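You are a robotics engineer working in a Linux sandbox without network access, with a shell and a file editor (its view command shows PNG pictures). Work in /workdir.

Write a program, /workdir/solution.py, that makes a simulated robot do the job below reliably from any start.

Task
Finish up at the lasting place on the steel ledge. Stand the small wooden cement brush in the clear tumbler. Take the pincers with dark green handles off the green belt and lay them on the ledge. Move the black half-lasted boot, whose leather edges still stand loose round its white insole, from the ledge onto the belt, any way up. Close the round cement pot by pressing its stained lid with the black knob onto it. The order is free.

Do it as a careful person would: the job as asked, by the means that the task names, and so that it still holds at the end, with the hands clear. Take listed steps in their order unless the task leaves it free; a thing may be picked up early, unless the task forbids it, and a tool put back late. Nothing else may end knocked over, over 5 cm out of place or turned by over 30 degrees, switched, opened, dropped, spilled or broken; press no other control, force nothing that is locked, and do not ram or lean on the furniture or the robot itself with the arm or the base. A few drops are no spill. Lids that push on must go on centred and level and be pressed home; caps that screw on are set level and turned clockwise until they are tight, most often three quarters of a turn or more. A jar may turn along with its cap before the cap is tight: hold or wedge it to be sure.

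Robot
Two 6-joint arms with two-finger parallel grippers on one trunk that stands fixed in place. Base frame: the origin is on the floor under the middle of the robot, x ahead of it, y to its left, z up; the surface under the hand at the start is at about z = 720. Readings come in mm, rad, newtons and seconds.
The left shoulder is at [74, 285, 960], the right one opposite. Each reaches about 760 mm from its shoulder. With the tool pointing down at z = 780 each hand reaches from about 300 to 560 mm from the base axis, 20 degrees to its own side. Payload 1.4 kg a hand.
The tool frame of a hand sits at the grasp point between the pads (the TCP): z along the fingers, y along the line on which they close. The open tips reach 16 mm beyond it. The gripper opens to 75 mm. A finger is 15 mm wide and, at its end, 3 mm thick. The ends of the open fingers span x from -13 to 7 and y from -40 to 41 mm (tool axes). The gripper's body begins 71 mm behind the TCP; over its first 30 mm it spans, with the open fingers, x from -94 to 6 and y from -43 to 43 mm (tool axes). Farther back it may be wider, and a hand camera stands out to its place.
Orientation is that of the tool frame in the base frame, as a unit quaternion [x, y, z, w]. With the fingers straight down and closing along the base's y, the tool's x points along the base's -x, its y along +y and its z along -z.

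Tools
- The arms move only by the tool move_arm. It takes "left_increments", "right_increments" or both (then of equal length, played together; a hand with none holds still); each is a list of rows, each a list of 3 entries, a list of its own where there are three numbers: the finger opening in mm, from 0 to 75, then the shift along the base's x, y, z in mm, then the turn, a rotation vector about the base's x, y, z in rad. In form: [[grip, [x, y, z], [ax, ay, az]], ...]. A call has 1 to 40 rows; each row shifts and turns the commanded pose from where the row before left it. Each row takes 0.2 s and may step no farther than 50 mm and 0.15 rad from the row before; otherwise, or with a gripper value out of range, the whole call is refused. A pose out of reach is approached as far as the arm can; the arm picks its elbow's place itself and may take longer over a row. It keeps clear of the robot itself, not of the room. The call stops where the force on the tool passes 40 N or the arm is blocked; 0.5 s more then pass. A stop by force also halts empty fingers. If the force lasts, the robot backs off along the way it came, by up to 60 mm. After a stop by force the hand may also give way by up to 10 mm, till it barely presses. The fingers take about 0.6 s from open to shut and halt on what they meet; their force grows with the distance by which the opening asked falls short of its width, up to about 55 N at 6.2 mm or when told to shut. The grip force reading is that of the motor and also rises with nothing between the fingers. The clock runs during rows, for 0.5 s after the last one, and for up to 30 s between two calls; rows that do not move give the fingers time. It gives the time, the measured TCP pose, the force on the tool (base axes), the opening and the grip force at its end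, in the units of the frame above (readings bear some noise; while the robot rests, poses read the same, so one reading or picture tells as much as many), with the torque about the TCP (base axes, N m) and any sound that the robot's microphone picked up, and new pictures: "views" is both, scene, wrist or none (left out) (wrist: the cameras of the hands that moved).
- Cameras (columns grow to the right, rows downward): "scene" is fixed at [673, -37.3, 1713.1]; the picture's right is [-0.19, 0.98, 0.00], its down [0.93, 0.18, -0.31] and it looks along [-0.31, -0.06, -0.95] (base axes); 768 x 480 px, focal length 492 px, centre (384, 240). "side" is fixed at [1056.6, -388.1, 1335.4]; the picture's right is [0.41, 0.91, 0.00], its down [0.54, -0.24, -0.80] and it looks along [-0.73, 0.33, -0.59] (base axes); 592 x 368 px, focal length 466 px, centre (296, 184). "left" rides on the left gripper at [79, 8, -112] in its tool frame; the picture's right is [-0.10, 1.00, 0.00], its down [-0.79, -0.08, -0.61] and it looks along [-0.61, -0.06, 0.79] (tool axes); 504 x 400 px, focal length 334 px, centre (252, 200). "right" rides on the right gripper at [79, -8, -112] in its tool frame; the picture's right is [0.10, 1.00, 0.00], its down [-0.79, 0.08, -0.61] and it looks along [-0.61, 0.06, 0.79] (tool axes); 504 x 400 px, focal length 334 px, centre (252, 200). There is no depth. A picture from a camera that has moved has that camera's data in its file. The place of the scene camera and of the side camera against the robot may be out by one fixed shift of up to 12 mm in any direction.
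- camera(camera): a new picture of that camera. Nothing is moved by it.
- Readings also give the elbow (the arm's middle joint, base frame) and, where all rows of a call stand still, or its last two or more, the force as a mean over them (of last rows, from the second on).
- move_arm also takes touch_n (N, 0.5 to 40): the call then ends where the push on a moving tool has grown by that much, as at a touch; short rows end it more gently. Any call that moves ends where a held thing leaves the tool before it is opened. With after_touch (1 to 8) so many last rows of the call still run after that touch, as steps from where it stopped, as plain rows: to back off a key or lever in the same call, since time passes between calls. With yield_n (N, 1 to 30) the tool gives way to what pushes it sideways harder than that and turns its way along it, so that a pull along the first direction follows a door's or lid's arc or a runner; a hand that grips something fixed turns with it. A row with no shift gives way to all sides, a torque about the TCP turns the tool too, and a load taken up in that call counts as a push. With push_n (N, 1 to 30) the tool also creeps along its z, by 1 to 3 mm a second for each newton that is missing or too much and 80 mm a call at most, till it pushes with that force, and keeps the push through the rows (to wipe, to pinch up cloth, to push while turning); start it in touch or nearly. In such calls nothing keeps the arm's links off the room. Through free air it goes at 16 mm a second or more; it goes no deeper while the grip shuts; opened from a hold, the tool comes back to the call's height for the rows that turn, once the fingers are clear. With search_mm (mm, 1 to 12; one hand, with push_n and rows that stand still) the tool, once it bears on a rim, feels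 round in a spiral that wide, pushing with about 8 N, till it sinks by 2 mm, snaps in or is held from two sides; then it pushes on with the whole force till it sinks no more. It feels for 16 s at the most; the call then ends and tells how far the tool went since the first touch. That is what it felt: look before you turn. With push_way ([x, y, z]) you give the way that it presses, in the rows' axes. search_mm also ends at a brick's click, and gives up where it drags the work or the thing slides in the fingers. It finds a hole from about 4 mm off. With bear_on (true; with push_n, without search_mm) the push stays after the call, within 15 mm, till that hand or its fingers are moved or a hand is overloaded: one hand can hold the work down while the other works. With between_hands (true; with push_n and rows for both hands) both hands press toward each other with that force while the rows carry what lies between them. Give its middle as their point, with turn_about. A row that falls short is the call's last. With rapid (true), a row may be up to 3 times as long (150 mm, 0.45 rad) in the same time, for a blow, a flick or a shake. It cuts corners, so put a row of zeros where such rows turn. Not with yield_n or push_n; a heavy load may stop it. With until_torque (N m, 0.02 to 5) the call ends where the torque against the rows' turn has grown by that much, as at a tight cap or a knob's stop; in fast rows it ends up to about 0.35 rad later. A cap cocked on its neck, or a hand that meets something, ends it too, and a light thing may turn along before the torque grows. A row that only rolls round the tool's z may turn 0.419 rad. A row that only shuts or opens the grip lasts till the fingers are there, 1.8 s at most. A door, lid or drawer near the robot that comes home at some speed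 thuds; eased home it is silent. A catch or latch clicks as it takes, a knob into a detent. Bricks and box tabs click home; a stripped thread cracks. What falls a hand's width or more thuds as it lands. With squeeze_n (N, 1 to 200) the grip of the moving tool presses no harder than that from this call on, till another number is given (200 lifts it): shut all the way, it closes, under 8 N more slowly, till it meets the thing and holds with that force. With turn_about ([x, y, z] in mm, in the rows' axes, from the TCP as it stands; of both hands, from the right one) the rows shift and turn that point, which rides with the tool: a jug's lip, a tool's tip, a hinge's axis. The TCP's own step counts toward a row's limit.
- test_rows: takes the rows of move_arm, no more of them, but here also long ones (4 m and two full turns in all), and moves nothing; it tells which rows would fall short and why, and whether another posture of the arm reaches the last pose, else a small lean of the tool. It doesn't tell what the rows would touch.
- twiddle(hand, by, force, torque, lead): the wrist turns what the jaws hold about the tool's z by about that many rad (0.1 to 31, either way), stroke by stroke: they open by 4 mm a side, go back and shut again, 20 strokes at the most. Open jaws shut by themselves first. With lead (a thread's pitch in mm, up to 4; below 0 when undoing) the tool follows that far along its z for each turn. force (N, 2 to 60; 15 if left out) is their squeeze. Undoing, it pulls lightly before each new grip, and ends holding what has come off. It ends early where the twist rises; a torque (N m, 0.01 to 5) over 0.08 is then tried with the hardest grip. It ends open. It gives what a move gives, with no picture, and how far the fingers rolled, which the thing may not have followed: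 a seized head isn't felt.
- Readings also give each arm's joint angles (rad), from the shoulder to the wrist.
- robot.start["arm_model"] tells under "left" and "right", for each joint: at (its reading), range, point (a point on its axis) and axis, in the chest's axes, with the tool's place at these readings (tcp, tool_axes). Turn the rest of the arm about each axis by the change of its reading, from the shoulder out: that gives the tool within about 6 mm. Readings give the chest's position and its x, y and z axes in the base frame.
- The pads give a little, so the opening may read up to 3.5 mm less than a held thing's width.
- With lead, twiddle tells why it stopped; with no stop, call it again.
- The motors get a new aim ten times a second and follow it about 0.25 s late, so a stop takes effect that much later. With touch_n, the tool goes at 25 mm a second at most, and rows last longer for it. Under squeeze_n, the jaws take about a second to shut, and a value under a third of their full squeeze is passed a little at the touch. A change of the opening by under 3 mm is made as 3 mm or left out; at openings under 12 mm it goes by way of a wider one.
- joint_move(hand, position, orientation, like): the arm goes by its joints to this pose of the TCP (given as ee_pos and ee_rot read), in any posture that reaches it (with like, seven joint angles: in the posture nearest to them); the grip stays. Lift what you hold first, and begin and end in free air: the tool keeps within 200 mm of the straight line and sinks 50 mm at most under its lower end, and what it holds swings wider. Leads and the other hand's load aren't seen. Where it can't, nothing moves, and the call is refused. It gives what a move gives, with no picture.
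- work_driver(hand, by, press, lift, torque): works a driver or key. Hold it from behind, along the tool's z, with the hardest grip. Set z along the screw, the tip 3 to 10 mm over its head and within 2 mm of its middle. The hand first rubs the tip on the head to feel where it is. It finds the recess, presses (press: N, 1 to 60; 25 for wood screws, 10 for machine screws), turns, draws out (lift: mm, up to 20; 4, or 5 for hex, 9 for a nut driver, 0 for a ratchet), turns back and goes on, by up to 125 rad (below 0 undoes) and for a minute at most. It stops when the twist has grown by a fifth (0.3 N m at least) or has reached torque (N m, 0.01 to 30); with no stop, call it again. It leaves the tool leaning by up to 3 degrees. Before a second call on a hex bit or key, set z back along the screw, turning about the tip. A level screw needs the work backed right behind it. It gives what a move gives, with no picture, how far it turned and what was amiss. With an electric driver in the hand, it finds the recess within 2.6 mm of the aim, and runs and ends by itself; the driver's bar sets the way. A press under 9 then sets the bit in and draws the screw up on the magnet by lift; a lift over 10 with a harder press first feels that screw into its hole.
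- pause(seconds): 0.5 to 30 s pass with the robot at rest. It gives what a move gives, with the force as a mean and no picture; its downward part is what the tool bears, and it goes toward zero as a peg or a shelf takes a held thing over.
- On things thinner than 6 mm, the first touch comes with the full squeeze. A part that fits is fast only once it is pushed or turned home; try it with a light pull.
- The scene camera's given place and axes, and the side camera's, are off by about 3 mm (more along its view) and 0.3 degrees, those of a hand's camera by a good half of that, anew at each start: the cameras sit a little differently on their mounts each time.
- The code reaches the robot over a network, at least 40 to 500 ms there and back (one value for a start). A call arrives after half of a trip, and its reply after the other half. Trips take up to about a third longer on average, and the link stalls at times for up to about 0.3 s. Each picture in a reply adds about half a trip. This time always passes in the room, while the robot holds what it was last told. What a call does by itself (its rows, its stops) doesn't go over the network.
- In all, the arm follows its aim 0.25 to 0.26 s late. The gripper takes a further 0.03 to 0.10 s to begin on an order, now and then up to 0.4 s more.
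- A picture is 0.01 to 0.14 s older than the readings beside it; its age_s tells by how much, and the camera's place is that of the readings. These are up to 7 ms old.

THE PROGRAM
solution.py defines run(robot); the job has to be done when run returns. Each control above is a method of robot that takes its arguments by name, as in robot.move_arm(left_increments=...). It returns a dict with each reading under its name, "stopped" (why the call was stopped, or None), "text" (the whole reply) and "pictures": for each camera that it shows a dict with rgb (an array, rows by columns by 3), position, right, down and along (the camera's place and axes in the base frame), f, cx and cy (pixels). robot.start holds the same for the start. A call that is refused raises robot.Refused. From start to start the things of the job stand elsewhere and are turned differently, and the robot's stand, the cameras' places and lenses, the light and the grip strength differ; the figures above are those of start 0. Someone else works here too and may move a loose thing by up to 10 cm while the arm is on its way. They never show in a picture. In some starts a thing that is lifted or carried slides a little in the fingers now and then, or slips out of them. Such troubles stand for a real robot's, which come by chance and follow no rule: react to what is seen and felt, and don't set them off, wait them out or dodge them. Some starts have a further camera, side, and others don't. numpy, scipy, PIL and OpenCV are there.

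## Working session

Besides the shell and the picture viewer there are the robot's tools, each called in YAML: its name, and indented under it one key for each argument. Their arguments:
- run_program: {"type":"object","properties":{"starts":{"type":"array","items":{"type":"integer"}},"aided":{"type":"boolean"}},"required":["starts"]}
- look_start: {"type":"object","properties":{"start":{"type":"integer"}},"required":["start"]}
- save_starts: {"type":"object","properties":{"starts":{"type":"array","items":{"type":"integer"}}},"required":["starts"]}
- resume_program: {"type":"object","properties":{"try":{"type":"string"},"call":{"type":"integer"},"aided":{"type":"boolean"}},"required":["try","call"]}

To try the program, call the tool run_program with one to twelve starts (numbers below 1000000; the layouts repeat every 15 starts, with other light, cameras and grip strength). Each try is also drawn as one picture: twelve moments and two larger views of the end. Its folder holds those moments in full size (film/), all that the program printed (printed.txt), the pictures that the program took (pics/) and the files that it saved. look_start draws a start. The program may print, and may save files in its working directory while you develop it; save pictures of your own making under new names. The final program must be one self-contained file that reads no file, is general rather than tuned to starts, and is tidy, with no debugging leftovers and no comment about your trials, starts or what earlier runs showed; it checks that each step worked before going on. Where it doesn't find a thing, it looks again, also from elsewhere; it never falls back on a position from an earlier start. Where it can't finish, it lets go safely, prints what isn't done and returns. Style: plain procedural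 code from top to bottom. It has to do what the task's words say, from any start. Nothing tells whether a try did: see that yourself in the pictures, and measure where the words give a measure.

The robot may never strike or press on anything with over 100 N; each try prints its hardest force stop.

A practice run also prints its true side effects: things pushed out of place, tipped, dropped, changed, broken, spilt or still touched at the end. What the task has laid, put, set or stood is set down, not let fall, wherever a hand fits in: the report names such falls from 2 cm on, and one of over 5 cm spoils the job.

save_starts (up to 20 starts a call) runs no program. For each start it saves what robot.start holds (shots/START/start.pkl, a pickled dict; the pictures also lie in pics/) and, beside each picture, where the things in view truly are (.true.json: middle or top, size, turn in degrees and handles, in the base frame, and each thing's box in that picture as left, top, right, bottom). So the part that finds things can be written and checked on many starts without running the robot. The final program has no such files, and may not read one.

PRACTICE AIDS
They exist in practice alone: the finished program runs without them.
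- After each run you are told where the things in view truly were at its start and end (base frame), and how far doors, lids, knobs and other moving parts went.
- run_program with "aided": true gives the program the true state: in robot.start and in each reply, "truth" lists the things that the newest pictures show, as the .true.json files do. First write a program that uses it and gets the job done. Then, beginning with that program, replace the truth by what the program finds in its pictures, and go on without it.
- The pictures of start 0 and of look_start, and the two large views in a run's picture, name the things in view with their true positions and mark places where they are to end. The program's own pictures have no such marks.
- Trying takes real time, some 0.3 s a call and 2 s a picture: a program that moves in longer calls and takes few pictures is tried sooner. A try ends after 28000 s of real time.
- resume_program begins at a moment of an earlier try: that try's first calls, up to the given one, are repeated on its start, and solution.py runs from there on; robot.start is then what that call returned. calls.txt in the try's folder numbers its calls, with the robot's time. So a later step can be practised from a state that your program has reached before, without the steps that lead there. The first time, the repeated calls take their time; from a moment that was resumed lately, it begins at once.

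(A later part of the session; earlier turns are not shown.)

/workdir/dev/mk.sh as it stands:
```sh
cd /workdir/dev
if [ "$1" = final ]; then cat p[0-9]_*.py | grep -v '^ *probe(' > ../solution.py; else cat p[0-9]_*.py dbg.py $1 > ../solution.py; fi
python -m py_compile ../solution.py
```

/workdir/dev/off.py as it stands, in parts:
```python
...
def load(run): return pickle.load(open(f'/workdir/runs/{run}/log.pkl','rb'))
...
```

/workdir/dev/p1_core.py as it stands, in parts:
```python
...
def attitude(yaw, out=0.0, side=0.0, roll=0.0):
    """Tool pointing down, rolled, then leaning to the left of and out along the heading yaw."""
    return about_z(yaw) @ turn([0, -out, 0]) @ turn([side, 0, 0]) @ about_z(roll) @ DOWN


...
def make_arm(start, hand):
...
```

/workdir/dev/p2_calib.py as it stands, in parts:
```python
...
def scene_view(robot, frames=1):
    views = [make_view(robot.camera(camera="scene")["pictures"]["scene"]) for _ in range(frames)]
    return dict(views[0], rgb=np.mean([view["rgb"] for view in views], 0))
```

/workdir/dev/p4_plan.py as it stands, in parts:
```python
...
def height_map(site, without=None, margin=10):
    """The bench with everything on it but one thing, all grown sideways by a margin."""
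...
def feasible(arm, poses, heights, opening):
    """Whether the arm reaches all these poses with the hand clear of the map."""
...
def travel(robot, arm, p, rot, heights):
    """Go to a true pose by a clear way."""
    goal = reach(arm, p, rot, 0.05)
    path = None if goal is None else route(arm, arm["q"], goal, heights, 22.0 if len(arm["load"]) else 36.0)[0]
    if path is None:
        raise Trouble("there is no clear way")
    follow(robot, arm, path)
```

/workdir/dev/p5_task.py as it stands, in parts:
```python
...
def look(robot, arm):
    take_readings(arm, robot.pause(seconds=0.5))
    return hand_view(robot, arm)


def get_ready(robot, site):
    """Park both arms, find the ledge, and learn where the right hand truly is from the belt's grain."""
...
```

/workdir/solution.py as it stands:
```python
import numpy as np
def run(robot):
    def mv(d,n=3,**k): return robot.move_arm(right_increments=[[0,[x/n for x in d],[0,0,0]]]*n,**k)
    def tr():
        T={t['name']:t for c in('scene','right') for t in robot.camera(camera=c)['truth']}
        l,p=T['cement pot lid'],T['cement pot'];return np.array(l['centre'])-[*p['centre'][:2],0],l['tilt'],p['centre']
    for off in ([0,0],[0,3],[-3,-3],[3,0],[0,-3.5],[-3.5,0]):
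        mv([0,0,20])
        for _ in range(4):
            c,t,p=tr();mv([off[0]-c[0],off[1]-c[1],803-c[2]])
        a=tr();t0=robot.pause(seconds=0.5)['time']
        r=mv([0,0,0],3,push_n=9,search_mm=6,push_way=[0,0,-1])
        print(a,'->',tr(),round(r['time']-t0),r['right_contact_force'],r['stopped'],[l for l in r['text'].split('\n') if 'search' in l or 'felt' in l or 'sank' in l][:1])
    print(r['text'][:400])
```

```bash
cd /workdir/dev
python - <<'E'
exec(open('/workdir/dev/off.py').read())
import re,collections
for s in range(4):
  L=load(f'014_start{s}')
  for i,(n,k,r) in enumerate(L):
    if n=='move_arm':
        x=[l for l in r['text'].split('\n') if not re.match(r'(time|left_|right_|chest)',l) and l.strip()]
        if x and 'held thing' not in x[0]: print(s,i,x[0][:230])
E
cat > x_cal.py <<'E'

def run(robot):
    import pickle
    site = {"arm": make_arm(robot.start, "right"), "things": {}, "last": {}, "mistaken": [], "held": None, "pressed": False}
    get_ready(robot, site);arm=site['arm'];H=height_map(site,margin=30)+25
    rng=np.random.default_rng(1);P=[]
    while len(P)<44:
        r,b=rng.uniform(280,680),rng.uniform(-0.3,0.35);p=np.array([60+r*np.cos(b),-300+r*np.sin(b),rng.uniform(800,950)])
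        R=attitude(b,rng.uniform(-0.1,0.8),rng.choice([0,0,0.3,-0.3]),rng.choice([0,0,0.8,-0.8,1.6,-1.6]))
        c=p+R@[79,-8,-112];d=R@[-0.45,0.06,0.89];hit=c+d*(716-c[2])/d[2]
        if d[2]<-0.6 and 500<hit[0]<800 and -430<hit[1]<-130 and feasible(arm,[(p,R)],H,75): P.append((p,R))
    out=[]
    for p,R in P:
        try: travel(robot,arm,p,R,H)
        except Trouble: continue
        out.append((look(robot,arm),arm['q']))
    travel(robot, arm, *PARKED["right"], H)
    pickle.dump((site,scene_view(robot,4),[(dict(v,rgb=np.uint8(v['rgb'])),q) for v,q in out]),open('cal.pkl','wb'))
E
sh mk.sh x_cal.py
```

```text
0 1 left joints allow a turn about the tool's z of: [2.094, -2.269]
0 2 right joints allow a turn about the tool's z of: [2.269, -2.094]
0 6 right joints allow a turn about the tool's z of: [2.094, -2.094]
0 9 right joints allow a turn about the tool's z of: [2.269, -1.92]
0 12 right joints allow a turn about the tool's z of: [1.92, -2.094]
0 15 right joints allow a turn about the tool's z of: [3.491, -0.698]
0 18 right joints allow a turn about the tool's z of: [3.316, -0.873]
0 21 right joints allow a turn about the tool's z of: [0.698, -3.316]
0 24 right joints allow a turn about the tool's z of: [1.047, -3.142]
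0 27 right joints allow a turn about the tool's z of: [2.094, -2.094]
0 30 right joints allow a turn about the tool's z of: [2.094, -2.094]
0 33 right joints allow a turn about the tool's z of: [2.094, -2.269]
0 36 right joints allow a turn about the tool's z of: [2.094, -2.094]
0 39 right joints allow a turn about the tool's z of: [2.094, -2.094]
0 40 right joints allow a turn about the tool's z of: [2.094, -2.094]
0 43 right joints allow a turn about the tool's z of: [2.094, -2.094]
0 44 right joints allow a turn about the tool's z of: [2.094, -2.094]
0 45 right joints allow a turn about the tool's z of: [2.094, -2.094]
0 46 right joints allow a turn about the tool's z of: [2.094, -2.094]
0 47 right joints allow a turn about the tool's z of: [2.094, -2.094]
0 50 right joints allow a turn about the tool's z of: [2.094, -2.094]
0 51 right joints allow a turn about the tool's z of: [2.094, -2.094]
0 54 right joints allow a turn about the tool's z of: [2.094, -2.269]
0 55 right joints allow a turn about the tool's z of: [2.094, -2.269]
0 60 right joints allow a turn about the tool's z of: [2.094, -2.269]
0 61 right joints allow a turn about the tool's z of: [2.094, -2.269]
0 62 right joints allow a turn about the tool's z of: [2.094, -2.269]
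0 63 right joints allow a turn about the tool's z of: [2.094, -2.269]
0 64 right joints allow a turn about the tool's z of: [2.094, -2.269]
0 65 right joints allow a turn about the tool's z of: [2.094, -2.269]
0 68 right joints allow a turn about the tool's z of: [2.094, -2.269]
0 69 right joints allow a turn about the tool's z of: [2.094, -2.269]
0 70 right joints allow a turn about the tool's z of: [2.094, -2.269]
0 71 right joints allow a turn about the tool's z of: [2.094, -2.269]
0 72 right joints allow a turn about the tool's z of: [2.094, -2.269]
0 73 right joints allow a turn about the tool's z of: [2.094, -2.269]
0 74 right joints allow a turn about the tool's z of: [2.094, -2.269]
0 75 right joints allow a turn about the tool's z of: [2.094, -2.269]
0 76 right joints allow a turn about the tool's z of: [2.094, -2.269]
0 79 right joints allow a turn about the tool's z of: [2.094, -2.269]
0 80 right joints allow a turn about the tool's z of: [2.094, -2.269]
0 81 right joints allow a turn about the tool's z of: [1.92, -2.269]
0 82 right joints allow a turn about the tool's z of: [1.92, -2.269]
0 83 right joints allow a turn about the tool's z of: [1.92, -2.269]
0 84 right joints allow a turn about the tool's z of: [1.92, -2.269]
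0 88 right joints allow a turn about the tool's z of: [2.094, -2.269]
0 89 right joints allow a turn about the tool's z of: [2.094, -2.269]
0 92 right joints allow a turn about the tool's z of: [2.094, -2.269]
0 93 right joints allow a turn about the tool's z of: [2.094, -2.269]
0 98 right joints allow a turn about the tool's z of: [2.094, -2.269]
0 99 right joints allow a turn about the tool's z of: [2.094, -2.269]
0 100 right joints allow a turn about the tool's z of: [2.094, -2.269]
0 101 right joints allow a turn about the tool's z of: [2.094, -2.269]
0 102 right joints allow a turn about the tool's z of: [2.094, -2.094]
0 105 right joints allow a turn about the tool's z of: [1.92, -2.094]
0 108 right joints allow a turn about the tool's z of: [1.047, -3.142]
0 111 right joints allow a turn about the tool's z of: [0.873, -3.316]
0 114 right joints allow a turn about the tool's z of: [0.873, -3.316]
0 115 right joints allow a turn about the tool's z of: [0.873, -3.316]
0 116 right joints allow a turn about the tool's z of: [0.873, -3.316]
0 117 right joints allow a turn about the tool's z of: [0.873, -3.316]
0 118 right joints allow a turn about the tool's z of: [0.873, -3.316]
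0 119 right joints allow a turn about the tool's z of: [0.873, -3.316]
0 120 right joints allow a turn about the tool's z of: [0.873, -3.316]
0 121 right joints allow a turn about the tool's z of: [0.873, -3.316]
0 122 right joints allow a turn about the tool's z of: [0.873, -3.316]
0 123 right joints allow a turn about the tool's z of: [0.873, -3.316]
0 124 right joints allow a turn about the tool's z of: [1.047, -0.349]
0 125 right joints allow a turn about the tool's z of: [2.094, -2.094]
0 128 right joints allow a turn about the tool's z of: [1.92, -2.094]
0 131 right joints allow a turn about the tool's z of: [0.873, -3.142]
0 134 right joints allow a turn about the tool's z of: [0.873, -3.316]
0 135 right joints allow a turn about the tool's z of: [0.873, -3.316]
0 136 right joints allow a turn about the tool's z of: [0.873, -3.316]
0 139 right joints allow a turn about the tool's z of: [0.873, -3.316]
0 140 right joints allow a turn about the tool's z of: [0.873, -3.316]
0 141 right joints allow a turn about the tool's z of: [0.873, -3.316]
0 142 right joints allow a turn about the tool's z of: [0.873, -3.316]
0 143 right joints allow a turn about the tool's z of: [0.873, -3.316]
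0 144 right joints allow a turn about the tool's z of: [0.873, -3.316]
0 145 right joints allow a turn about the tool's z of: [0.873, -3.316]
0 146 right joints allow a turn about the tool's z of: [0.873, -3.316]
0 147 right joints allow a turn about the tool's z of: [2.094, -1.92]
0 148 right joints allow a turn about the tool's z of: [2.094, -1.92]
0 149 right joints allow a turn about the tool's z of: [2.094, -1.92]
0 154 right joints allow a turn about the tool's z of: [2.094, -1.92]
0 155 right joints allow a turn about the tool's z of: [2.094, -1.92]
0 156 right joints allow a turn about the tool's z of: [2.094, -1.92]
0 157 right joints allow a turn about the tool's z of: [2.094, -1.92]
0 158 right joints allow a turn about the tool's z of: [2.094, -1.92]
0 159 right joints allow a turn about the tool's z of: [2.094, -1.92]
0 160 right joints allow a turn about the tool's z of: [2.094, -1.92]
0 161 right joints allow a turn about the tool's z of: [2.094, -1.92]
0 162 right joints allow a turn about the tool's z of: [2.094, -1.92]
0 165 right joints allow a turn about the tool's z of: [2.094, -1.92]
0 166 right joints allow a turn about the tool's z of: [2.269, -1.92]
0 171 right joints allow a turn about the tool's z of: [2.269, -1.92]
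0 172 right joints allow a turn about the tool's z of: [2.094, -2.094]
0 175 right joints allow a turn about the tool's z of: [1.92, -2.269]
0 178 right joints allow a turn about the tool's z of: [1.92, -2.269]
0 181 right joints allow a turn about the tool's z of: [1.92, -2.269]
0 182 right joints allow a turn about the tool's z of: [1.92, -2.269]
0 183 right joints allow a turn about the tool's z of: [1.92, -2.269]
0 184 right joints allow a turn about the tool's z of: [1.92, -2.269]
0 185 right joints allow a turn about the tool's z of: [1.92, -2.269]
0 186 right joints allow a turn about the tool's z of: [1.92, -2.269]
0 187 right joints allow a turn about the tool's z of: [1.92, -2.269]
0 188 right joints allow a turn about the tool's z of: [1.92, -2.269]
0 189 right joints allow a turn about the tool's z of: [1.92, -2.269]
0 190 right joints allow a turn about the tool's z of: [2.094, -2.094]
0 193 right joints allow a turn about the tool's z of: [1.745, -2.269]
0 196 right joints allow a turn about the tool's z of: [1.745, -2.269]
0 197 right joints allow a turn about the tool's z of: [1.745, -2.269]
0 200 right joints allow a turn about the tool's z of: [1.745, -2.269]
0 201 right joints allow a turn about the tool's z of: [1.745, -2.269]
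0 202 right joints allow a turn about the tool's z of: [1.745, -2.269]
0 203 right joints allow a turn about the tool's z of: [1.745, -2.269]
0 204 right joints allow a turn about the tool's z of: [1.745, -2.269]
0 205 right joints allow a turn about the tool's z of: [1.745, -2.269]
0 206 right joints allow a turn about the tool's z of: [1.745, -2.269]
0 207 right joints allow a turn about the tool's z of: [1.745, -2.269]
0 208 right joints allow a turn about the tool's z of: [1.396, -2.618]
0 209 right joints allow a turn about the tool's z of: [1.396, -2.618]
0 210 right joints allow a turn about the tool's z of: [1.396, -2.618]
0 211 right joints allow a turn about the tool's z of: [1.396, -2.618]
0 212 right joints allow a turn about the tool's z of: [1.396, -2.618]
0 213 right joints allow a turn about the tool's z of: [1.396, -2.618]
0 214 right joints allow a turn about the tool's z of: [1.396, -2.618]
0 215 right joints allow a turn about the tool's z of: [2.094, -2.094]
0 218 right joints allow a turn about the tool's z of: [0.349, -3.84]
0 221 right joints allow a turn about the tool's z of: [0.524, -3.84]
0 222 right joints allow a turn about the tool's z of: [0.524, -3.84]
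0 225 right joints allow a turn about the tool's z of: [0.524, -3.84]
0 226 right joints allow a turn about the tool's z of: [0.524, -3.84]
0 227 right joints allow a turn about the tool's z of: [0.524, -3.84]
0 228 right joints allow a turn about the tool's z of: [0.524, -3.84]
0 229 right joints allow a turn about the tool's z of: [0.524, -3.84]
0 230 right joints allow a turn about the tool's z of: [0.524, -3.84]
0 231 right joints allow a turn about the tool's z of: [0.349, -3.665]
0 234 right joints allow a turn about the tool's z of: [0.349, -3.665]
0 235 right joints allow a turn about the tool's z of: [0.349, -3.84]
0 236 right joints allow a turn about the tool's z of: [0.349, -3.84]
0 237 right joints allow a turn about the tool's z of: [0.349, -3.84]
0 238 right joints allow a turn about the tool's z of: [0.349, -3.84]
0 239 right joints allow a turn about the tool's z of: [2.094, -2.094]
0 242 right joints allow a turn about the tool's z of: [1.571, -2.618]
0 245 right joints allow a turn about the tool's z of: [1.571, -2.618]
0 246 right joints allow a turn about the tool's z of: [1.571, -2.618]
0 247 right joints allow a turn about the tool's z of: [1.571, -2.618]
0 250 right joints allow a turn about the tool's z of: [1.571, -2.618]
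0 251 right joints allow a turn about the tool's z of: [1.571, -2.618]
0 252 right joints allow a turn about the tool's z of: [1.571, -2.618]
0 253 right joints allow a turn about the tool's z of: [1.571, -2.618]
0 254 right joints allow a turn about the tool's z of: [1.571, -2.618]
0 255 right joints allow a turn about the tool's z of: [1.571, -2.618]
0 256 right joints allow a turn about the tool's z of: [0.873, -3.491]
0 257 right joints allow a turn about the tool's z of: [0.873, -3.491]
0 258 right joints allow a turn about the tool's z of: [0.873, -3.491]
0 259 right joints allow a turn about the tool's z of: [0.873, -3.491]
0 260 right joints allow a turn about the tool's z of: [0.873, -3.491]
0 261 right joints allow a turn about the tool's z of: [0.698, -3.491]
0 262 right joints allow a turn about the tool's z of: [2.094, -2.094]
0 265 right joints allow a turn about the tool's z of: [2.094, -2.269]
1 1 left joints allow a turn about the tool's z of: [2.094, -2.269]
1 2 right joints allow a turn about the tool's z of: [2.269, -2.094]
1 6 right joints allow a turn about the tool's z of: [2.094, -2.094]
1 9 right joints allow a turn about the tool's z of: [2.443, -1.745]
1 12 right joints allow a turn about the tool's z of: [2.094, -2.094]
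1 15 right joints allow a turn about the tool's z of: [3.491, -0.524]
1 18 right joints allow a turn about the tool's z of: [3.316, -0.698]
1 21 right joints allow a turn about the tool's z of: [0.873, -3.316]
1 24 right joints allow a turn about the tool's z of: [1.222, -2.967]
1 27 right joints allow a turn about the tool's z of: [2.269, -1.92]
1 30 right joints allow a turn about the tool's z of: [2.269, -1.92]
1 33 right joints allow a turn about the tool's z of: [2.094, -2.094]
1 36 right joints allow a turn about the tool's z of: [2.094, -2.094]
1 39 right joints allow a turn about the tool's z of: [2.094, -2.094]
1 42 right joints allow a turn about the tool's z of: [2.094, -2.094]
1 43 right joints allow a turn about the tool's z of: [2.094, -2.094]
1 44 right joints allow a turn about the tool's z of: [2.094, -2.094]
1 45 right joints allow a turn about the tool's z of: [2.094, -2.094]
1 46 right joints allow a turn about the tool's z of: [2.094, -2.094]
1 47 right joints allow a turn about the tool's z of: [2.094, -2.094]
1 48 right joints allow a turn about the tool's z of: [2.094, -2.094]
1 51 right joints allow a turn about the tool's z of: [2.094, -2.094]
1 52 right joints allow a turn about the tool's z of: [2.094, -2.094]
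1 55 right joints allow a turn about the tool's z of: [2.094, -2.094]
1 56 right joints allow a turn about the tool's z of: [2.094, -2.094]
1 61 right joints allow a turn about the tool's z of: [2.094, -2.094]
1 62 right joints allow a turn about the tool's z of: [2.094, -2.094]
1 63 right joints allow a turn about the tool's z of: [2.094, -2.094]
1 64 right joints allow a turn about the tool's z of: [2.094, -2.094]
1 65 right joints allow a turn about the tool's z of: [2.094, -2.094]
1 66 right joints allow a turn about the tool's z of: [2.094, -2.094]
1 67 right joints allow a turn about the tool's z of: [2.094, -2.094]
1 70 right joints allow a turn about the tool's z of: [2.094, -2.094]
1 71 right joints allow a turn about the tool's z of: [2.094, -2.094]
1 72 right joints allow a turn about the tool's z of: [2.094, -2.094]
1 73 right joints allow a turn about the tool's z of: [2.094, -2.094]
1 74 right joints allow a turn about the tool's z of: [2.094, -2.094]
1 75 right joints allow a turn about the tool's z of: [2.094, -2.094]
1 76 right joints allow a turn about the tool's z of: [2.094, -2.094]
1 77 right joints allow a turn about the tool's z of: [2.094, -2.094]
1 78 right joints allow a turn about the tool's z of: [2.094, -2.094]
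1 81 right joints allow a turn about the tool's z of: [2.094, -2.094]
1 82 right joints allow a turn about the tool's z of: [2.094, -2.094]
1 83 right joints allow a turn about the tool's z of: [2.094, -2.094]
1 84 right joints allow a turn about the tool's z of: [2.094, -2.094]
1 85 right joints allow a turn about the tool's z of: [2.094, -2.094]
1 86 right joints allow a turn about the tool's z of: [2.094, -2.094]
1 87 right joints allow a turn about the tool's z of: [2.094, -2.094]
1 88 right joints allow a turn about the tool's z of: [2.094, -2.094]
1 92 right joints allow a turn about the tool's z of: [2.094, -2.094]
1 95 right joints allow a turn about the tool's z of: [2.094, -2.094]
< truncated lines 215-575 >
...low a turn about the tool's z of: [2.094, -2.094]
3 46 right joints allow a turn about the tool's z of: [2.094, -2.094]
3 47 right joints allow a turn about the tool's z of: [2.094, -2.094]
3 48 right joints allow a turn about the tool's z of: [2.094, -2.094]
3 51 right joints allow a turn about the tool's z of: [2.094, -2.094]
3 52 right joints allow a turn about the tool's z of: [2.094, -2.094]
3 55 right joints allow a turn about the tool's z of: [2.094, -2.094]
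3 56 right joints allow a turn about the tool's z of: [2.094, -2.094]
3 61 right joints allow a turn about the tool's z of: [2.094, -2.094]
3 62 right joints allow a turn about the tool's z of: [2.094, -2.269]
3 63 right joints allow a turn about the tool's z of: [2.094, -2.269]
3 64 right joints allow a turn about the tool's z of: [2.094, -2.269]
3 65 right joints allow a turn about the tool's z of: [2.094, -2.269]
3 66 right joints allow a turn about the tool's z of: [2.094, -2.269]
3 67 right joints allow a turn about the tool's z of: [2.094, -2.269]
3 70 right joints allow a turn about the tool's z of: [2.094, -2.269]
3 71 right joints allow a turn about the tool's z of: [2.094, -2.269]
3 74 right joints allow a turn about the tool's z of: [2.094, -2.269]
3 75 right joints allow a turn about the tool's z of: [2.094, -2.269]
3 76 right joints allow a turn about the tool's z of: [2.094, -2.269]
3 77 right joints allow a turn about the tool's z of: [2.094, -2.269]
3 78 right joints allow a turn about the tool's z of: [2.094, -2.269]
3 79 right joints allow a turn about the tool's z of: [2.094, -2.269]
3 80 right joints allow a turn about the tool's z of: [2.094, -2.269]
3 81 right joints allow a turn about the tool's z of: [2.094, -2.269]
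3 85 right joints allow a turn about the tool's z of: [2.094, -2.269]
3 86 right joints allow a turn about the tool's z of: [2.094, -2.269]
3 89 right joints allow a turn about the tool's z of: [2.094, -2.269]
3 90 right joints allow a turn about the tool's z of: [2.094, -2.094]
3 95 right joints allow a turn about the tool's z of: [2.094, -2.094]
3 96 right joints allow a turn about the tool's z of: [2.094, -2.269]
3 101 right joints allow a turn about the tool's z of: [2.094, -2.269]
3 102 right joints allow a turn about the tool's z of: [2.094, -2.269]
3 103 right joints allow a turn about the tool's z of: [2.094, -2.094]
3 104 right joints allow a turn about the tool's z of: [2.094, -2.269]
3 105 right joints allow a turn about the tool's z of: [2.094, -2.269]
3 106 right joints allow a turn about the tool's z of: [2.094, -2.269]
3 107 right joints allow a turn about the tool's z of: [2.094, -2.269]
3 110 right joints allow a turn about the tool's z of: [2.094, -2.269]
3 111 right joints allow a turn about the tool's z of: [2.094, -2.269]
3 112 right joints allow a turn about the tool's z of: [2.094, -2.269]
3 113 right joints allow a turn about the tool's z of: [2.094, -2.269]
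3 116 right joints allow a turn about the tool's z of: [2.094, -2.269]
3 117 right joints allow a turn about the tool's z of: [2.094, -2.269]
3 118 right joints allow a turn about the tool's z of: [2.094, -2.269]
3 119 right joints allow a turn about the tool's z of: [2.094, -2.269]
3 120 right joints allow a turn about the tool's z of: [2.094, -2.269]
3 121 right joints allow a turn about the tool's z of: [2.094, -2.269]
3 122 right joints allow a turn about the tool's z of: [2.094, -2.269]
3 126 right joints allow a turn about the tool's z of: [2.094, -2.269]
3 127 right joints allow a turn about the tool's z of: [2.094, -2.269]
3 130 right joints allow a turn about the tool's z of: [2.094, -2.269]
3 131 right joints allow a turn about the tool's z of: [2.094, -2.269]
3 136 right joints allow a turn about the tool's z of: [2.094, -2.269]
3 141 right joints allow a turn about the tool's z of: [2.094, -2.269]
3 142 right joints allow a turn about the tool's z of: [2.094, -2.269]
3 143 right joints allow a turn about the tool's z of: [2.094, -2.269]
3 144 right joints allow a turn about the tool's z of: [2.094, -2.269]
3 145 right joints allow a turn about the tool's z of: [2.094, -2.269]
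3 146 right joints allow a turn about the tool's z of: [2.094, -2.269]
3 147 right joints allow a turn about the tool's z of: [2.094, -2.269]
3 150 right joints allow a turn about the tool's z of: [2.094, -2.269]
3 153 right joints allow a turn about the tool's z of: [2.094, -2.269]
3 154 right joints allow a turn about the tool's z of: [2.094, -2.269]
3 155 right joints allow a turn about the tool's z of: [2.094, -2.269]
3 156 right joints allow a turn about the tool's z of: [2.094, -2.269]
3 157 right joints allow a turn about the tool's z of: [2.094, -2.269]
3 158 right joints allow a turn about the tool's z of: [2.094, -2.269]
3 159 right joints allow a turn about the tool's z of: [2.094, -2.269]
3 163 right joints allow a turn about the tool's z of: [2.094, -2.269]
3 164 right joints allow a turn about the tool's z of: [2.094, -2.269]
3 167 right joints allow a turn about the tool's z of: [2.094, -2.269]
3 168 right joints allow a turn about the tool's z of: [2.094, -2.269]
3 173 right joints allow a turn about the tool's z of: [2.094, -2.269]
3 174 right joints allow a turn about the tool's z of: [2.094, -2.269]
3 179 right joints allow a turn about the tool's z of: [2.094, -2.094]
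3 180 right joints allow a turn about the tool's z of: [2.094, -2.094]
3 183 right joints allow a turn about the tool's z of: [2.094, -2.094]
3 184 right joints allow a turn about the tool's z of: [2.094, -2.094]
3 187 right joints allow a turn about the tool's z of: [2.094, -2.094]
3 188 right joints allow a turn about the tool's z of: [2.094, -2.269]
3 189 right joints allow a turn about the tool's z of: [2.094, -2.269]
3 190 right joints allow a turn about the tool's z of: [2.094, -0.175]
3 191 right joints allow a turn about the tool's z of: [2.094, 0.0]
3 192 right joints allow a turn about the tool's z of: [2.094, 0.0]
3 193 right joints allow a turn about the tool's z of: [2.094, 0.0]
3 194 right joints allow a turn about the tool's z of: [2.094, 0.0]
3 198 right joints allow a turn about the tool's z of: [2.094, -2.269]
3 199 right joints allow a turn about the tool's z of: [2.094, -2.269]
3 200 right joints allow a turn about the tool's z of: [2.094, -2.269]
3 201 right joints allow a turn about the tool's z of: [2.094, -2.269]
3 204 right joints allow a turn about the tool's z of: [2.094, -2.269]
3 205 right joints allow a turn about the tool's z of: [2.094, -2.269]
3 206 right joints allow a turn about the tool's z of: [2.094, -2.269]
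3 207 right joints allow a turn about the tool's z of: [2.094, -2.094]
3 212 right joints allow a turn about the tool's z of: [1.92, -2.094]
3 213 right joints allow a turn about the tool's z of: [2.094, -2.094]
3 214 right joints allow a turn about the tool's z of: [2.094, -2.094]
3 215 right joints allow a turn about the tool's z of: [2.094, -2.094]
3 216 right joints allow a turn about the tool's z of: [2.094, -2.094]
3 217 right joints allow a turn about the tool's z of: [2.094, -2.094]
3 218 right joints allow a turn about the tool's z of: [2.094, -2.094]
3 219 right joints allow a turn about the tool's z of: [2.094, -2.094]
3 222 right joints allow a turn about the tool's z of: [2.094, -2.094]
3 225 right joints allow a turn about the tool's z of: [2.094, -2.269]
3 228 right joints allow a turn about the tool's z of: [2.094, -2.094]
3 231 right joints allow a turn about the tool's z of: [2.094, -2.094]
3 234 right joints allow a turn about the tool's z of: [2.094, -2.094]
3 237 right joints allow a turn about the tool's z of: [2.094, -2.094]
3 240 right joints allow a turn about the tool's z of: [2.094, -2.094]
3 243 right joints allow a turn about the tool's z of: [2.094, -2.094]
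3 244 right joints allow a turn about the tool's z of: [2.094, -2.094]
3 245 right joints allow a turn about the tool's z of: [2.094, -2.094]
3 248 right joints allow a turn about the tool's z of: [2.094, -2.094]
3 249 right joints allow a turn about the tool's z of: [2.094, -2.094]
3 250 right joints allow a turn about the tool's z of: [2.094, -2.094]
3 251 right joints allow a turn about the tool's z of: [2.094, -2.094]
3 254 right joints allow a turn about the tool's z of: [2.094, -2.094]
3 257 right joints allow a turn about the tool's z of: [2.094, -2.269]
3 258 right joints allow a turn about the tool's z of: [2.094, -2.269]
3 263 right joints allow a turn about the tool's z of: [2.094, -2.269]
3 264 right joints allow a turn about the tool's z of: [2.094, -2.269]
3 265 right joints allow a turn about the tool's z of: [2.094, -2.269]
3 266 right joints allow a turn about the tool's z of: [2.094, -2.269]
3 267 right joints allow a turn about the tool's z of: [2.094, -2.269]
3 268 right joints allow a turn about the tool's z of: [2.094, -2.269]
3 269 right joints allow a turn about the tool's z of: [2.094, -2.269]
3 272 right joints allow a turn about the tool's z of: [2.094, -2.269]
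3 273 right joints allow a turn about the tool's z of: [2.094, -2.269]
3 274 right joints allow a turn about the tool's z of: [2.094, -2.269]
3 275 right joints allow a turn about the tool's z of: [2.094, -2.269]
3 276 right joints allow a turn about the tool's z of: [2.094, -2.269]
3 277 right joints allow a turn about the tool's z of: [2.094, -2.269]
3 278 right joints allow a turn about the tool's z of: [2.094, -2.269]
3 279 right joints allow a turn about the tool's z of: [2.094, -2.269]
3 280 right joints allow a turn about the tool's z of: [2.094, -2.269]
3 281 right joints allow a turn about the tool's z of: [2.094, -2.269]
3 284 right joints allow a turn about the tool's z of: [2.094, -2.269]
3 285 right joints allow a turn about the tool's z of: [2.094, -2.269]
3 286 right joints allow a turn about the tool's z of: [2.094, -2.269]
3 287 right joints allow a turn about the tool's z of: [2.094, -2.269]
3 288 right joints allow a turn about the tool's z of: [2.094, -2.269]
3 289 right joints allow a turn about the tool's z of: [2.094, -2.269]
3 290 right joints allow a turn about the tool's z of: [2.094, -2.269]
3 294 right joints allow a turn about the tool's z of: [2.094, -2.269]
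3 297 right joints allow a turn about the tool's z of: [2.094, -2.269]
3 298 right joints allow a turn about the tool's z of: [2.094, -2.269]
3 299 right joints allow a turn about the tool's z of: [2.094, -2.269]
3 304 right joints allow a turn about the tool's z of: [2.094, -2.269]
3 305 right joints allow a turn about the tool's z of: [2.094, -2.269]
3 306 right joints allow a turn about the tool's z of: [2.094, -2.269]
3 307 right joints allow a turn about the tool's z of: [1.92, -2.269]
3 308 right joints allow a turn about the tool's z of: [2.094, -2.094]
3 311 right joints allow a turn about the tool's z of: [2.094, -2.094]
3 314 right joints allow a turn about the tool's z of: [0.873, -0.698]
3 317 right joints allow a turn about the tool's z of: [0.873, -3.316]
3 318 right joints allow a turn about the tool's z of: [0.873, -3.316]
3 319 right joints allow a turn about the tool's z of: [0.873, -3.316]
3 322 right joints allow a turn about the tool's z of: [0.873, -3.316]
3 323 right joints allow a turn about the tool's z of: [0.873, -3.316]
3 324 right joints allow a turn about the tool's z of: [0.873, -3.316]
3 325 right joints allow a turn about the tool's z of: [0.873, -3.316]
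3 326 right joints allow a turn about the tool's z of: [0.873, -3.316]
3 327 right joints allow a turn about the tool's z of: [0.873, -3.316]
3 328 right joints allow a turn about the tool's z of: [0.873, -3.316]
3 329 right joints allow a turn about the tool's z of: [2.269, -1.92]
3 330 right joints allow a turn about the tool's z of: [2.269, -1.92]
3 335 right joints allow a turn about the tool's z of: [2.269, -1.92]
3 336 right joints allow a turn about the tool's z of: [2.269, -1.92]
3 337 right joints allow a turn about the tool's z of: [2.269, -1.92]
3 338 right joints allow a turn about the tool's z of: [2.269, -1.92]
3 339 right joints allow a turn about the tool's z of: [2.269, -1.92]
3 340 right joints allow a turn about the tool's z of: [2.269, -1.92]
3 341 right joints allow a turn about the tool's z of: [2.269, -1.92]
3 342 right joints allow a turn about the tool's z of: [2.269, -1.92]
3 343 right joints allow a turn about the tool's z of: [2.269, -1.745]
3 344 right joints allow a turn about the tool's z of: [2.269, -1.745]
3 345 right joints allow a turn about the tool's z of: [2.269, -1.745]
3 346 right joints allow a turn about the tool's z of: [2.269, -1.745]
3 349 right joints allow a turn about the tool's z of: [2.269, -1.745]
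3 350 right joints allow a turn about the tool's z of: [2.269, -1.92]
3 355 right joints allow a turn about the tool's z of: [2.443, -1.92]
3 356 right joints allow a turn about the tool's z of: [2.094, -2.094]
3 359 right joints allow a turn about the tool's z of: [0.0, -0.175]
3 362 right joints allow a turn about the tool's z of: [0.524, -0.175]
3 363 right joints allow a turn about the tool's z of: [0.524, -0.175]
3 366 right joints allow a turn about the tool's z of: [0.349, -0.175]
3 367 right joints allow a turn about the tool's z of: [2.094, -2.094]
3 368 right joints allow a turn about the tool's z of: [2.094, -2.094]
3 371 right joints allow a turn about the tool's z of: [0.0, -0.175]
3 374 right joints allow a turn about the tool's z of: [0.349, -0.175]
3 375 right joints allow a turn about the tool's z of: [0.524, -0.175]
3 378 right joints allow a turn about the tool's z of: [0.349, -0.175]
3 379 right joints allow a turn about the tool's z of: [2.094, -2.094]
3 380 right joints allow a turn about the tool's z of: [2.094, -2.094]
3 383 right joints allow a turn about the tool's z of: [0.0, -0.175]
3 386 right joints allow a turn about the tool's z of: [0.524, -0.175]
3 387 right joints allow a turn about the tool's z of: [0.524, -0.175]
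3 390 right joints allow a turn about the tool's z of: [0.349, -0.175]
3 391 right joints allow a turn about the tool's z of: [2.094, -2.094]
3 392 right joints allow a turn about the tool's z of: [2.094, -2.094]
3 395 right joints allow a turn about the tool's z of: [0.0, -0.175]
3 398 right joints allow a turn about the tool's z of: [0.349, -0.175]
3 399 right joints allow a turn about the tool's z of: [0.524, -0.175]
3 400 right joints allow a turn about the tool's z of: [0.524, -0.175]
3 403 right joints allow a turn about the tool's z of: [0.349, -0.175]
3 404 right joints allow a turn about the tool's z of: [2.094, -2.094]
3 405 right joints allow a turn about the tool's z of: [2.094, -2.094]
3 408 right joints allow a turn about the tool's z of: [2.094, -2.094]
3 411 right joints allow a turn about the tool's z of: [2.094, -2.094]
3 414 right joints allow a turn about the tool's z of: [2.094, -2.094]
3 417 right joints allow a turn about the tool's z of: [2.094, -2.094]
```

run_program:
  starts: [3,0,22]
  aided: true

```text
start 3: the program ran to its end; ended at 295 s after 166 calls; force stops 0; side effects: none; picture: runs/016_start3/film.png
truly, at the start (base frame, mm): cement brush middle [457.0, -310.0, 720.0], turned 0.0 degrees; tea glass top [233.0, 29.0, 732.0], turned 1.0 degrees; lasting pincers middle [600.0, -210.0, 724.0], turned 110.0 degrees; steel ledge top [307.0, 350.0, 720.0], turned 0.0 degrees; half-lasted boot middle [330.0, -181.0, 755.0], turned -89.0 degrees; cement pot middle [330.0, -379.0, 751.0], turned -102.0 degrees; outer ball margin of the first open boot middle [247.0, -203.0, 799.0], turned to 72.0 degrees (shut 0.0, open 125.0); tumbler middle [233.0, 29.0, 766.0], turned 1.0 degrees; outer heel margin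 of the first open boot middle [246.0, -130.0, 790.0], turned to 72.0 degrees (shut 0.0, open 125.0); inner ball margin of the first open boot middle [241.0, -209.0, 731.0], turned to 72.0 degrees (shut 0.0, open 125.0); inner heel margin of the first open boot middle [241.0, -135.0, 730.0], turned to 72.0 degrees (shut 0.0, open 125.0); cement pot lid middle [510.0, -400.0, 733.0], turned 0.0 degrees; lasted boot middle [516.0, 116.0, 749.0], turned 84.0 degrees; green pincer handle middle [626.0, -208.0, 724.0], turned to 12.9 degrees (shut 0.0, open 32.0)
truly, at the end (base frame, mm): cement brush middle [457.0, -310.0, 720.0], turned 0.0 degrees; tea glass top [233.0, 29.0, 732.0], turned 1.0 degrees; lasting pincers middle [600.0, -210.0, 724.0], turned 110.0 degrees; steel ledge top [307.0, 350.0, 720.0], turned 0.0 degrees; half-lasted boot middle [330.0, -181.0, 755.0], turned -89.0 degrees; cement pot middle [330.0, -379.0, 751.0], turned -102.0 degrees; outer ball margin of the first open boot middle [247.0, -203.0, 799.0], turned to 72.0 degrees (shut 0.0, open 125.0); lasted boot middle [526.0, 446.0, 779.0], turned -19.0 degrees; lasted boot middle [543.0, 638.0, 779.0], turned 2.0 degrees; inner ball margin of the first open boot middle [241.0, -209.0, 731.0], turned to 72.0 degrees (shut 0.0, open 125.0); cement pot lid middle [510.0, -400.0, 733.0], turned 0.0 degrees; start button middle [551.0, -717.0, 788.0], slid to -0.0 (shut 0.0, open 4.0)
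truly, parts that move: outer ball margin of the first open boot turns from 0 (shut) to 125 (open) degrees: 72 at the start, 72 to 72 on the way, 72 at the end; outer heel margin of the first open boot turns from 0 (shut) to 125 (open) degrees: 72 at the start, 72 to 72 on the way, 72 at the end; inner ball margin of the first open boot turns from 0 (shut) to 125 (open) degrees: 72 at the start, 72 to 72 on the way, 72 at the end; inner heel margin of the first open boot turns from 0 (shut) to 125 (open) degrees: 72 at the start, 72 to 72 on the way, 72 at the end; green pincer handle turns from 0 (shut) to 32 (open) degrees: 12.9 at the start, 12.9 to 12.9 on the way, 12.9 at the end; start button slides from 0 (shut) to 4 (open) mm: -0 at the start, -0 to -0 on the way, -0 at the end; belt direction switch turns from -40 (shut) to 40 (open) degrees: -40 at the start, -40 to -40 on the way, -40 at the end; stop button slides from 0 (shut) to 4 (open) mm: -0 at the start, -0 to -0 on the way, -0 at the end

start 0: the program ran to its end; ended at 295 s after 166 calls; force stops 0; side effects: none; picture: runs/016_start0/film.png
truly, at the start (base frame, mm): cement brush middle [457.0, -310.0, 720.0], turned 0.0 degrees; tea glass top [245.0, 147.0, 732.0], turned -98.0 degrees; lasting pincers middle [604.0, -134.0, 724.0], turned -177.0 degrees; steel ledge top [307.0, 350.0, 720.0], turned 0.0 degrees; half-lasted boot middle [330.0, -181.0, 755.0], turned -89.0 degrees; cement pot middle [279.0, -411.0, 751.0], turned -172.0 degrees; outer ball margin of the first open boot middle [247.0, -203.0, 799.0], turned to 72.0 degrees (shut 0.0, open 125.0); outer heel margin of the first open boot middle [246.0, -130.0, 790.0], turned to 72.0 degrees (shut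 0.0, open 125.0); tumbler middle [245.0, 147.0, 766.0], turned -98.0 degrees; inner heel margin of the first open boot middle [241.0, -135.0, 730.0], turned to 72.0 degrees (shut 0.0, open 125.0); lasted boot middle [516.0, 116.0, 749.0], turned 84.0 degrees; cement pot lid middle [510.0, -400.0, 733.0], turned 0.0 degrees; green pincer handle middle [609.0, -109.0, 724.0], turned to 12.9 degrees (shut 0.0, open 32.0)
truly, at the end (base frame, mm): cement brush middle [457.0, -310.0, 720.0], turned 0.0 degrees; tea glass top [245.0, 147.0, 732.0], turned -98.0 degrees; lasting pincers middle [604.0, -134.0, 724.0], turned -177.0 degrees; steel ledge top [307.0, 350.0, 720.0], turned 0.0 degrees; half-lasted boot middle [330.0, -181.0, 755.0], turned -89.0 degrees; cement pot middle [279.0, -411.0, 751.0], turned -172.0 degrees; flask cap middle [152.0, 722.0, 636.0], turned 0.0 degrees; outer ball margin of the first open boot middle [247.0, -203.0, 799.0], turned to 72.0 degrees (shut 0.0, open 125.0); lasted boot middle [526.0, 446.0, 779.0], turned -19.0 degrees; lasted boot middle [543.0, 638.0, 779.0], turned 2.0 degrees; start button middle [551.0, -717.0, 788.0], slid to -0.0 (shut 0.0, open 4.0); cement pot lid middle [510.0, -400.0, 733.0], turned 0.0 degrees
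truly, parts that move: outer ball margin of the first open boot turns from 0 (shut) to 125 (open) degrees: 72 at the start, 72 to 72 on the way, 72 at the end; outer heel margin of the first open boot turns from 0 (shut) to 125 (open) degrees: 72 at the start, 72 to 72 on the way, 72 at the end; inner heel margin of the first open boot turns from 0 (shut) to 125 (open) degrees: 72 at the start, 72 to 72 on the way, 72 at the end; green pincer handle turns from 0 (shut) to 32 (open) degrees: 12.9 at the start, 12.9 to 12.9 on the way, 12.9 at the end; start button slides from 0 (shut) to 4 (open) mm: -0 at the start, -0 to -0 on the way, -0 at the end; belt direction switch turns from -40 (shut) to 40 (open) degrees: -40 at the start, -40 to -40 on the way, -40 at the end; stop button slides from 0 (shut) to 4 (open) mm: -0 at the start, -0 to -0 on the way, -0 at the end

start 22: the program ran to its end; ended at 334 s after 166 calls; force stops 0; side effects: none; picture: runs/016_start22/film.png
truly, at the start (base frame, mm): cement brush middle [457.0, -310.0, 720.0], turned 0.0 degrees; tea glass top [361.0, 114.0, 732.0], turned 83.0 degrees; lasting pincers middle [582.0, -103.0, 724.0], turned 148.0 degrees; steel ledge top [307.0, 350.0, 720.0], turned 0.0 degrees; half-lasted boot middle [330.0, -181.0, 755.0], turned -89.0 degrees; cement pot middle [334.0, -503.0, 751.0], turned 179.0 degrees; outer heel margin of the first open boot middle [246.0, -130.0, 790.0], turned to 72.0 degrees (shut 0.0, open 125.0); outer ball margin of the first open boot middle [247.0, -203.0, 799.0], turned to 72.0 degrees (shut 0.0, open 125.0); tumbler middle [361.0, 114.0, 766.0], turned 83.0 degrees; inner heel margin of the first open boot middle [241.0,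 -135.0, 730.0], turned to 72.0 degrees (shut 0.0, open 125.0); inner ball margin of the first open boot middle [241.0, -209.0, 731.0], turned to 72.0 degrees (shut 0.0, open 125.0); lasted boot middle [516.0, 116.0, 749.0], turned 84.0 degrees; start button middle [551.0, -717.0, 788.0], slid to -0.0 (shut 0.0, open 4.0); cement pot lid middle [510.0, -400.0, 733.0], turned 0.0 degrees; stop button middle [551.0, -783.0, 788.0], slid to -0.0 (shut 0.0, open 4.0); green pincer handle middle [601.0, -85.0, 724.0], turned to 12.9 degrees (shut 0.0, open 32.0)
truly, at the end (base frame, mm): cement brush middle [457.0, -310.0, 720.0], turned 0.0 degrees; tea glass top [361.0, 114.0, 732.0], turned 83.0 degrees; lasting pincers middle [582.0, -103.0, 724.0], turned 148.0 degrees; steel ledge top [307.0, 350.0, 720.0], turned 0.0 degrees; half-lasted boot middle [330.0, -181.0, 755.0], turned -89.0 degrees; cement pot middle [334.0, -503.0, 751.0], turned 179.0 degrees; outer ball margin of the first open boot middle [247.0, -203.0, 799.0], turned to 72.0 degrees (shut 0.0, open 125.0); lasted boot middle [526.0, 446.0, 779.0], turned -19.0 degrees; inner ball margin of the first open boot middle [241.0, -209.0, 731.0], turned to 72.0 degrees (shut 0.0, open 125.0); cement pot lid middle [510.0, -400.0, 733.0], turned 0.0 degrees; start button middle [551.0, -717.0, 788.0], slid to -0.0 (shut 0.0, open 4.0)
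truly, parts that move: outer heel margin of the first open boot turns from 0 (shut) to 125 (open) degrees: 72 at the start, 72 to 72 on the way, 72 at the end; outer ball margin of the first open boot turns from 0 (shut) to 125 (open) degrees: 72 at the start, 72 to 72 on the way, 72 at the end; inner heel margin of the first open boot turns from 0 (shut) to 125 (open) degrees: 72 at the start, 72 to 72 on the way, 72 at the end; inner ball margin of the first open boot turns from 0 (shut) to 125 (open) degrees: 72 at the start, 72 to 72 on the way, 72 at the end; start button slides from 0 (shut) to 4 (open) mm: -0 at the start, -0 to -0 on the way, -0 at the end; stop button slides from 0 (shut) to 4 (open) mm: -0 at the start, -0 to -0 on the way, -0 at the end; green pincer handle turns from 0 (shut) to 32 (open) degrees: 12.9 at the start, 12.9 to 12.9 on the way, 12.9 at the end; belt direction switch turns from -40 (shut) to 40 (open) degrees: -40 at the start, -40 to -40 on the way, -40 at the end
```

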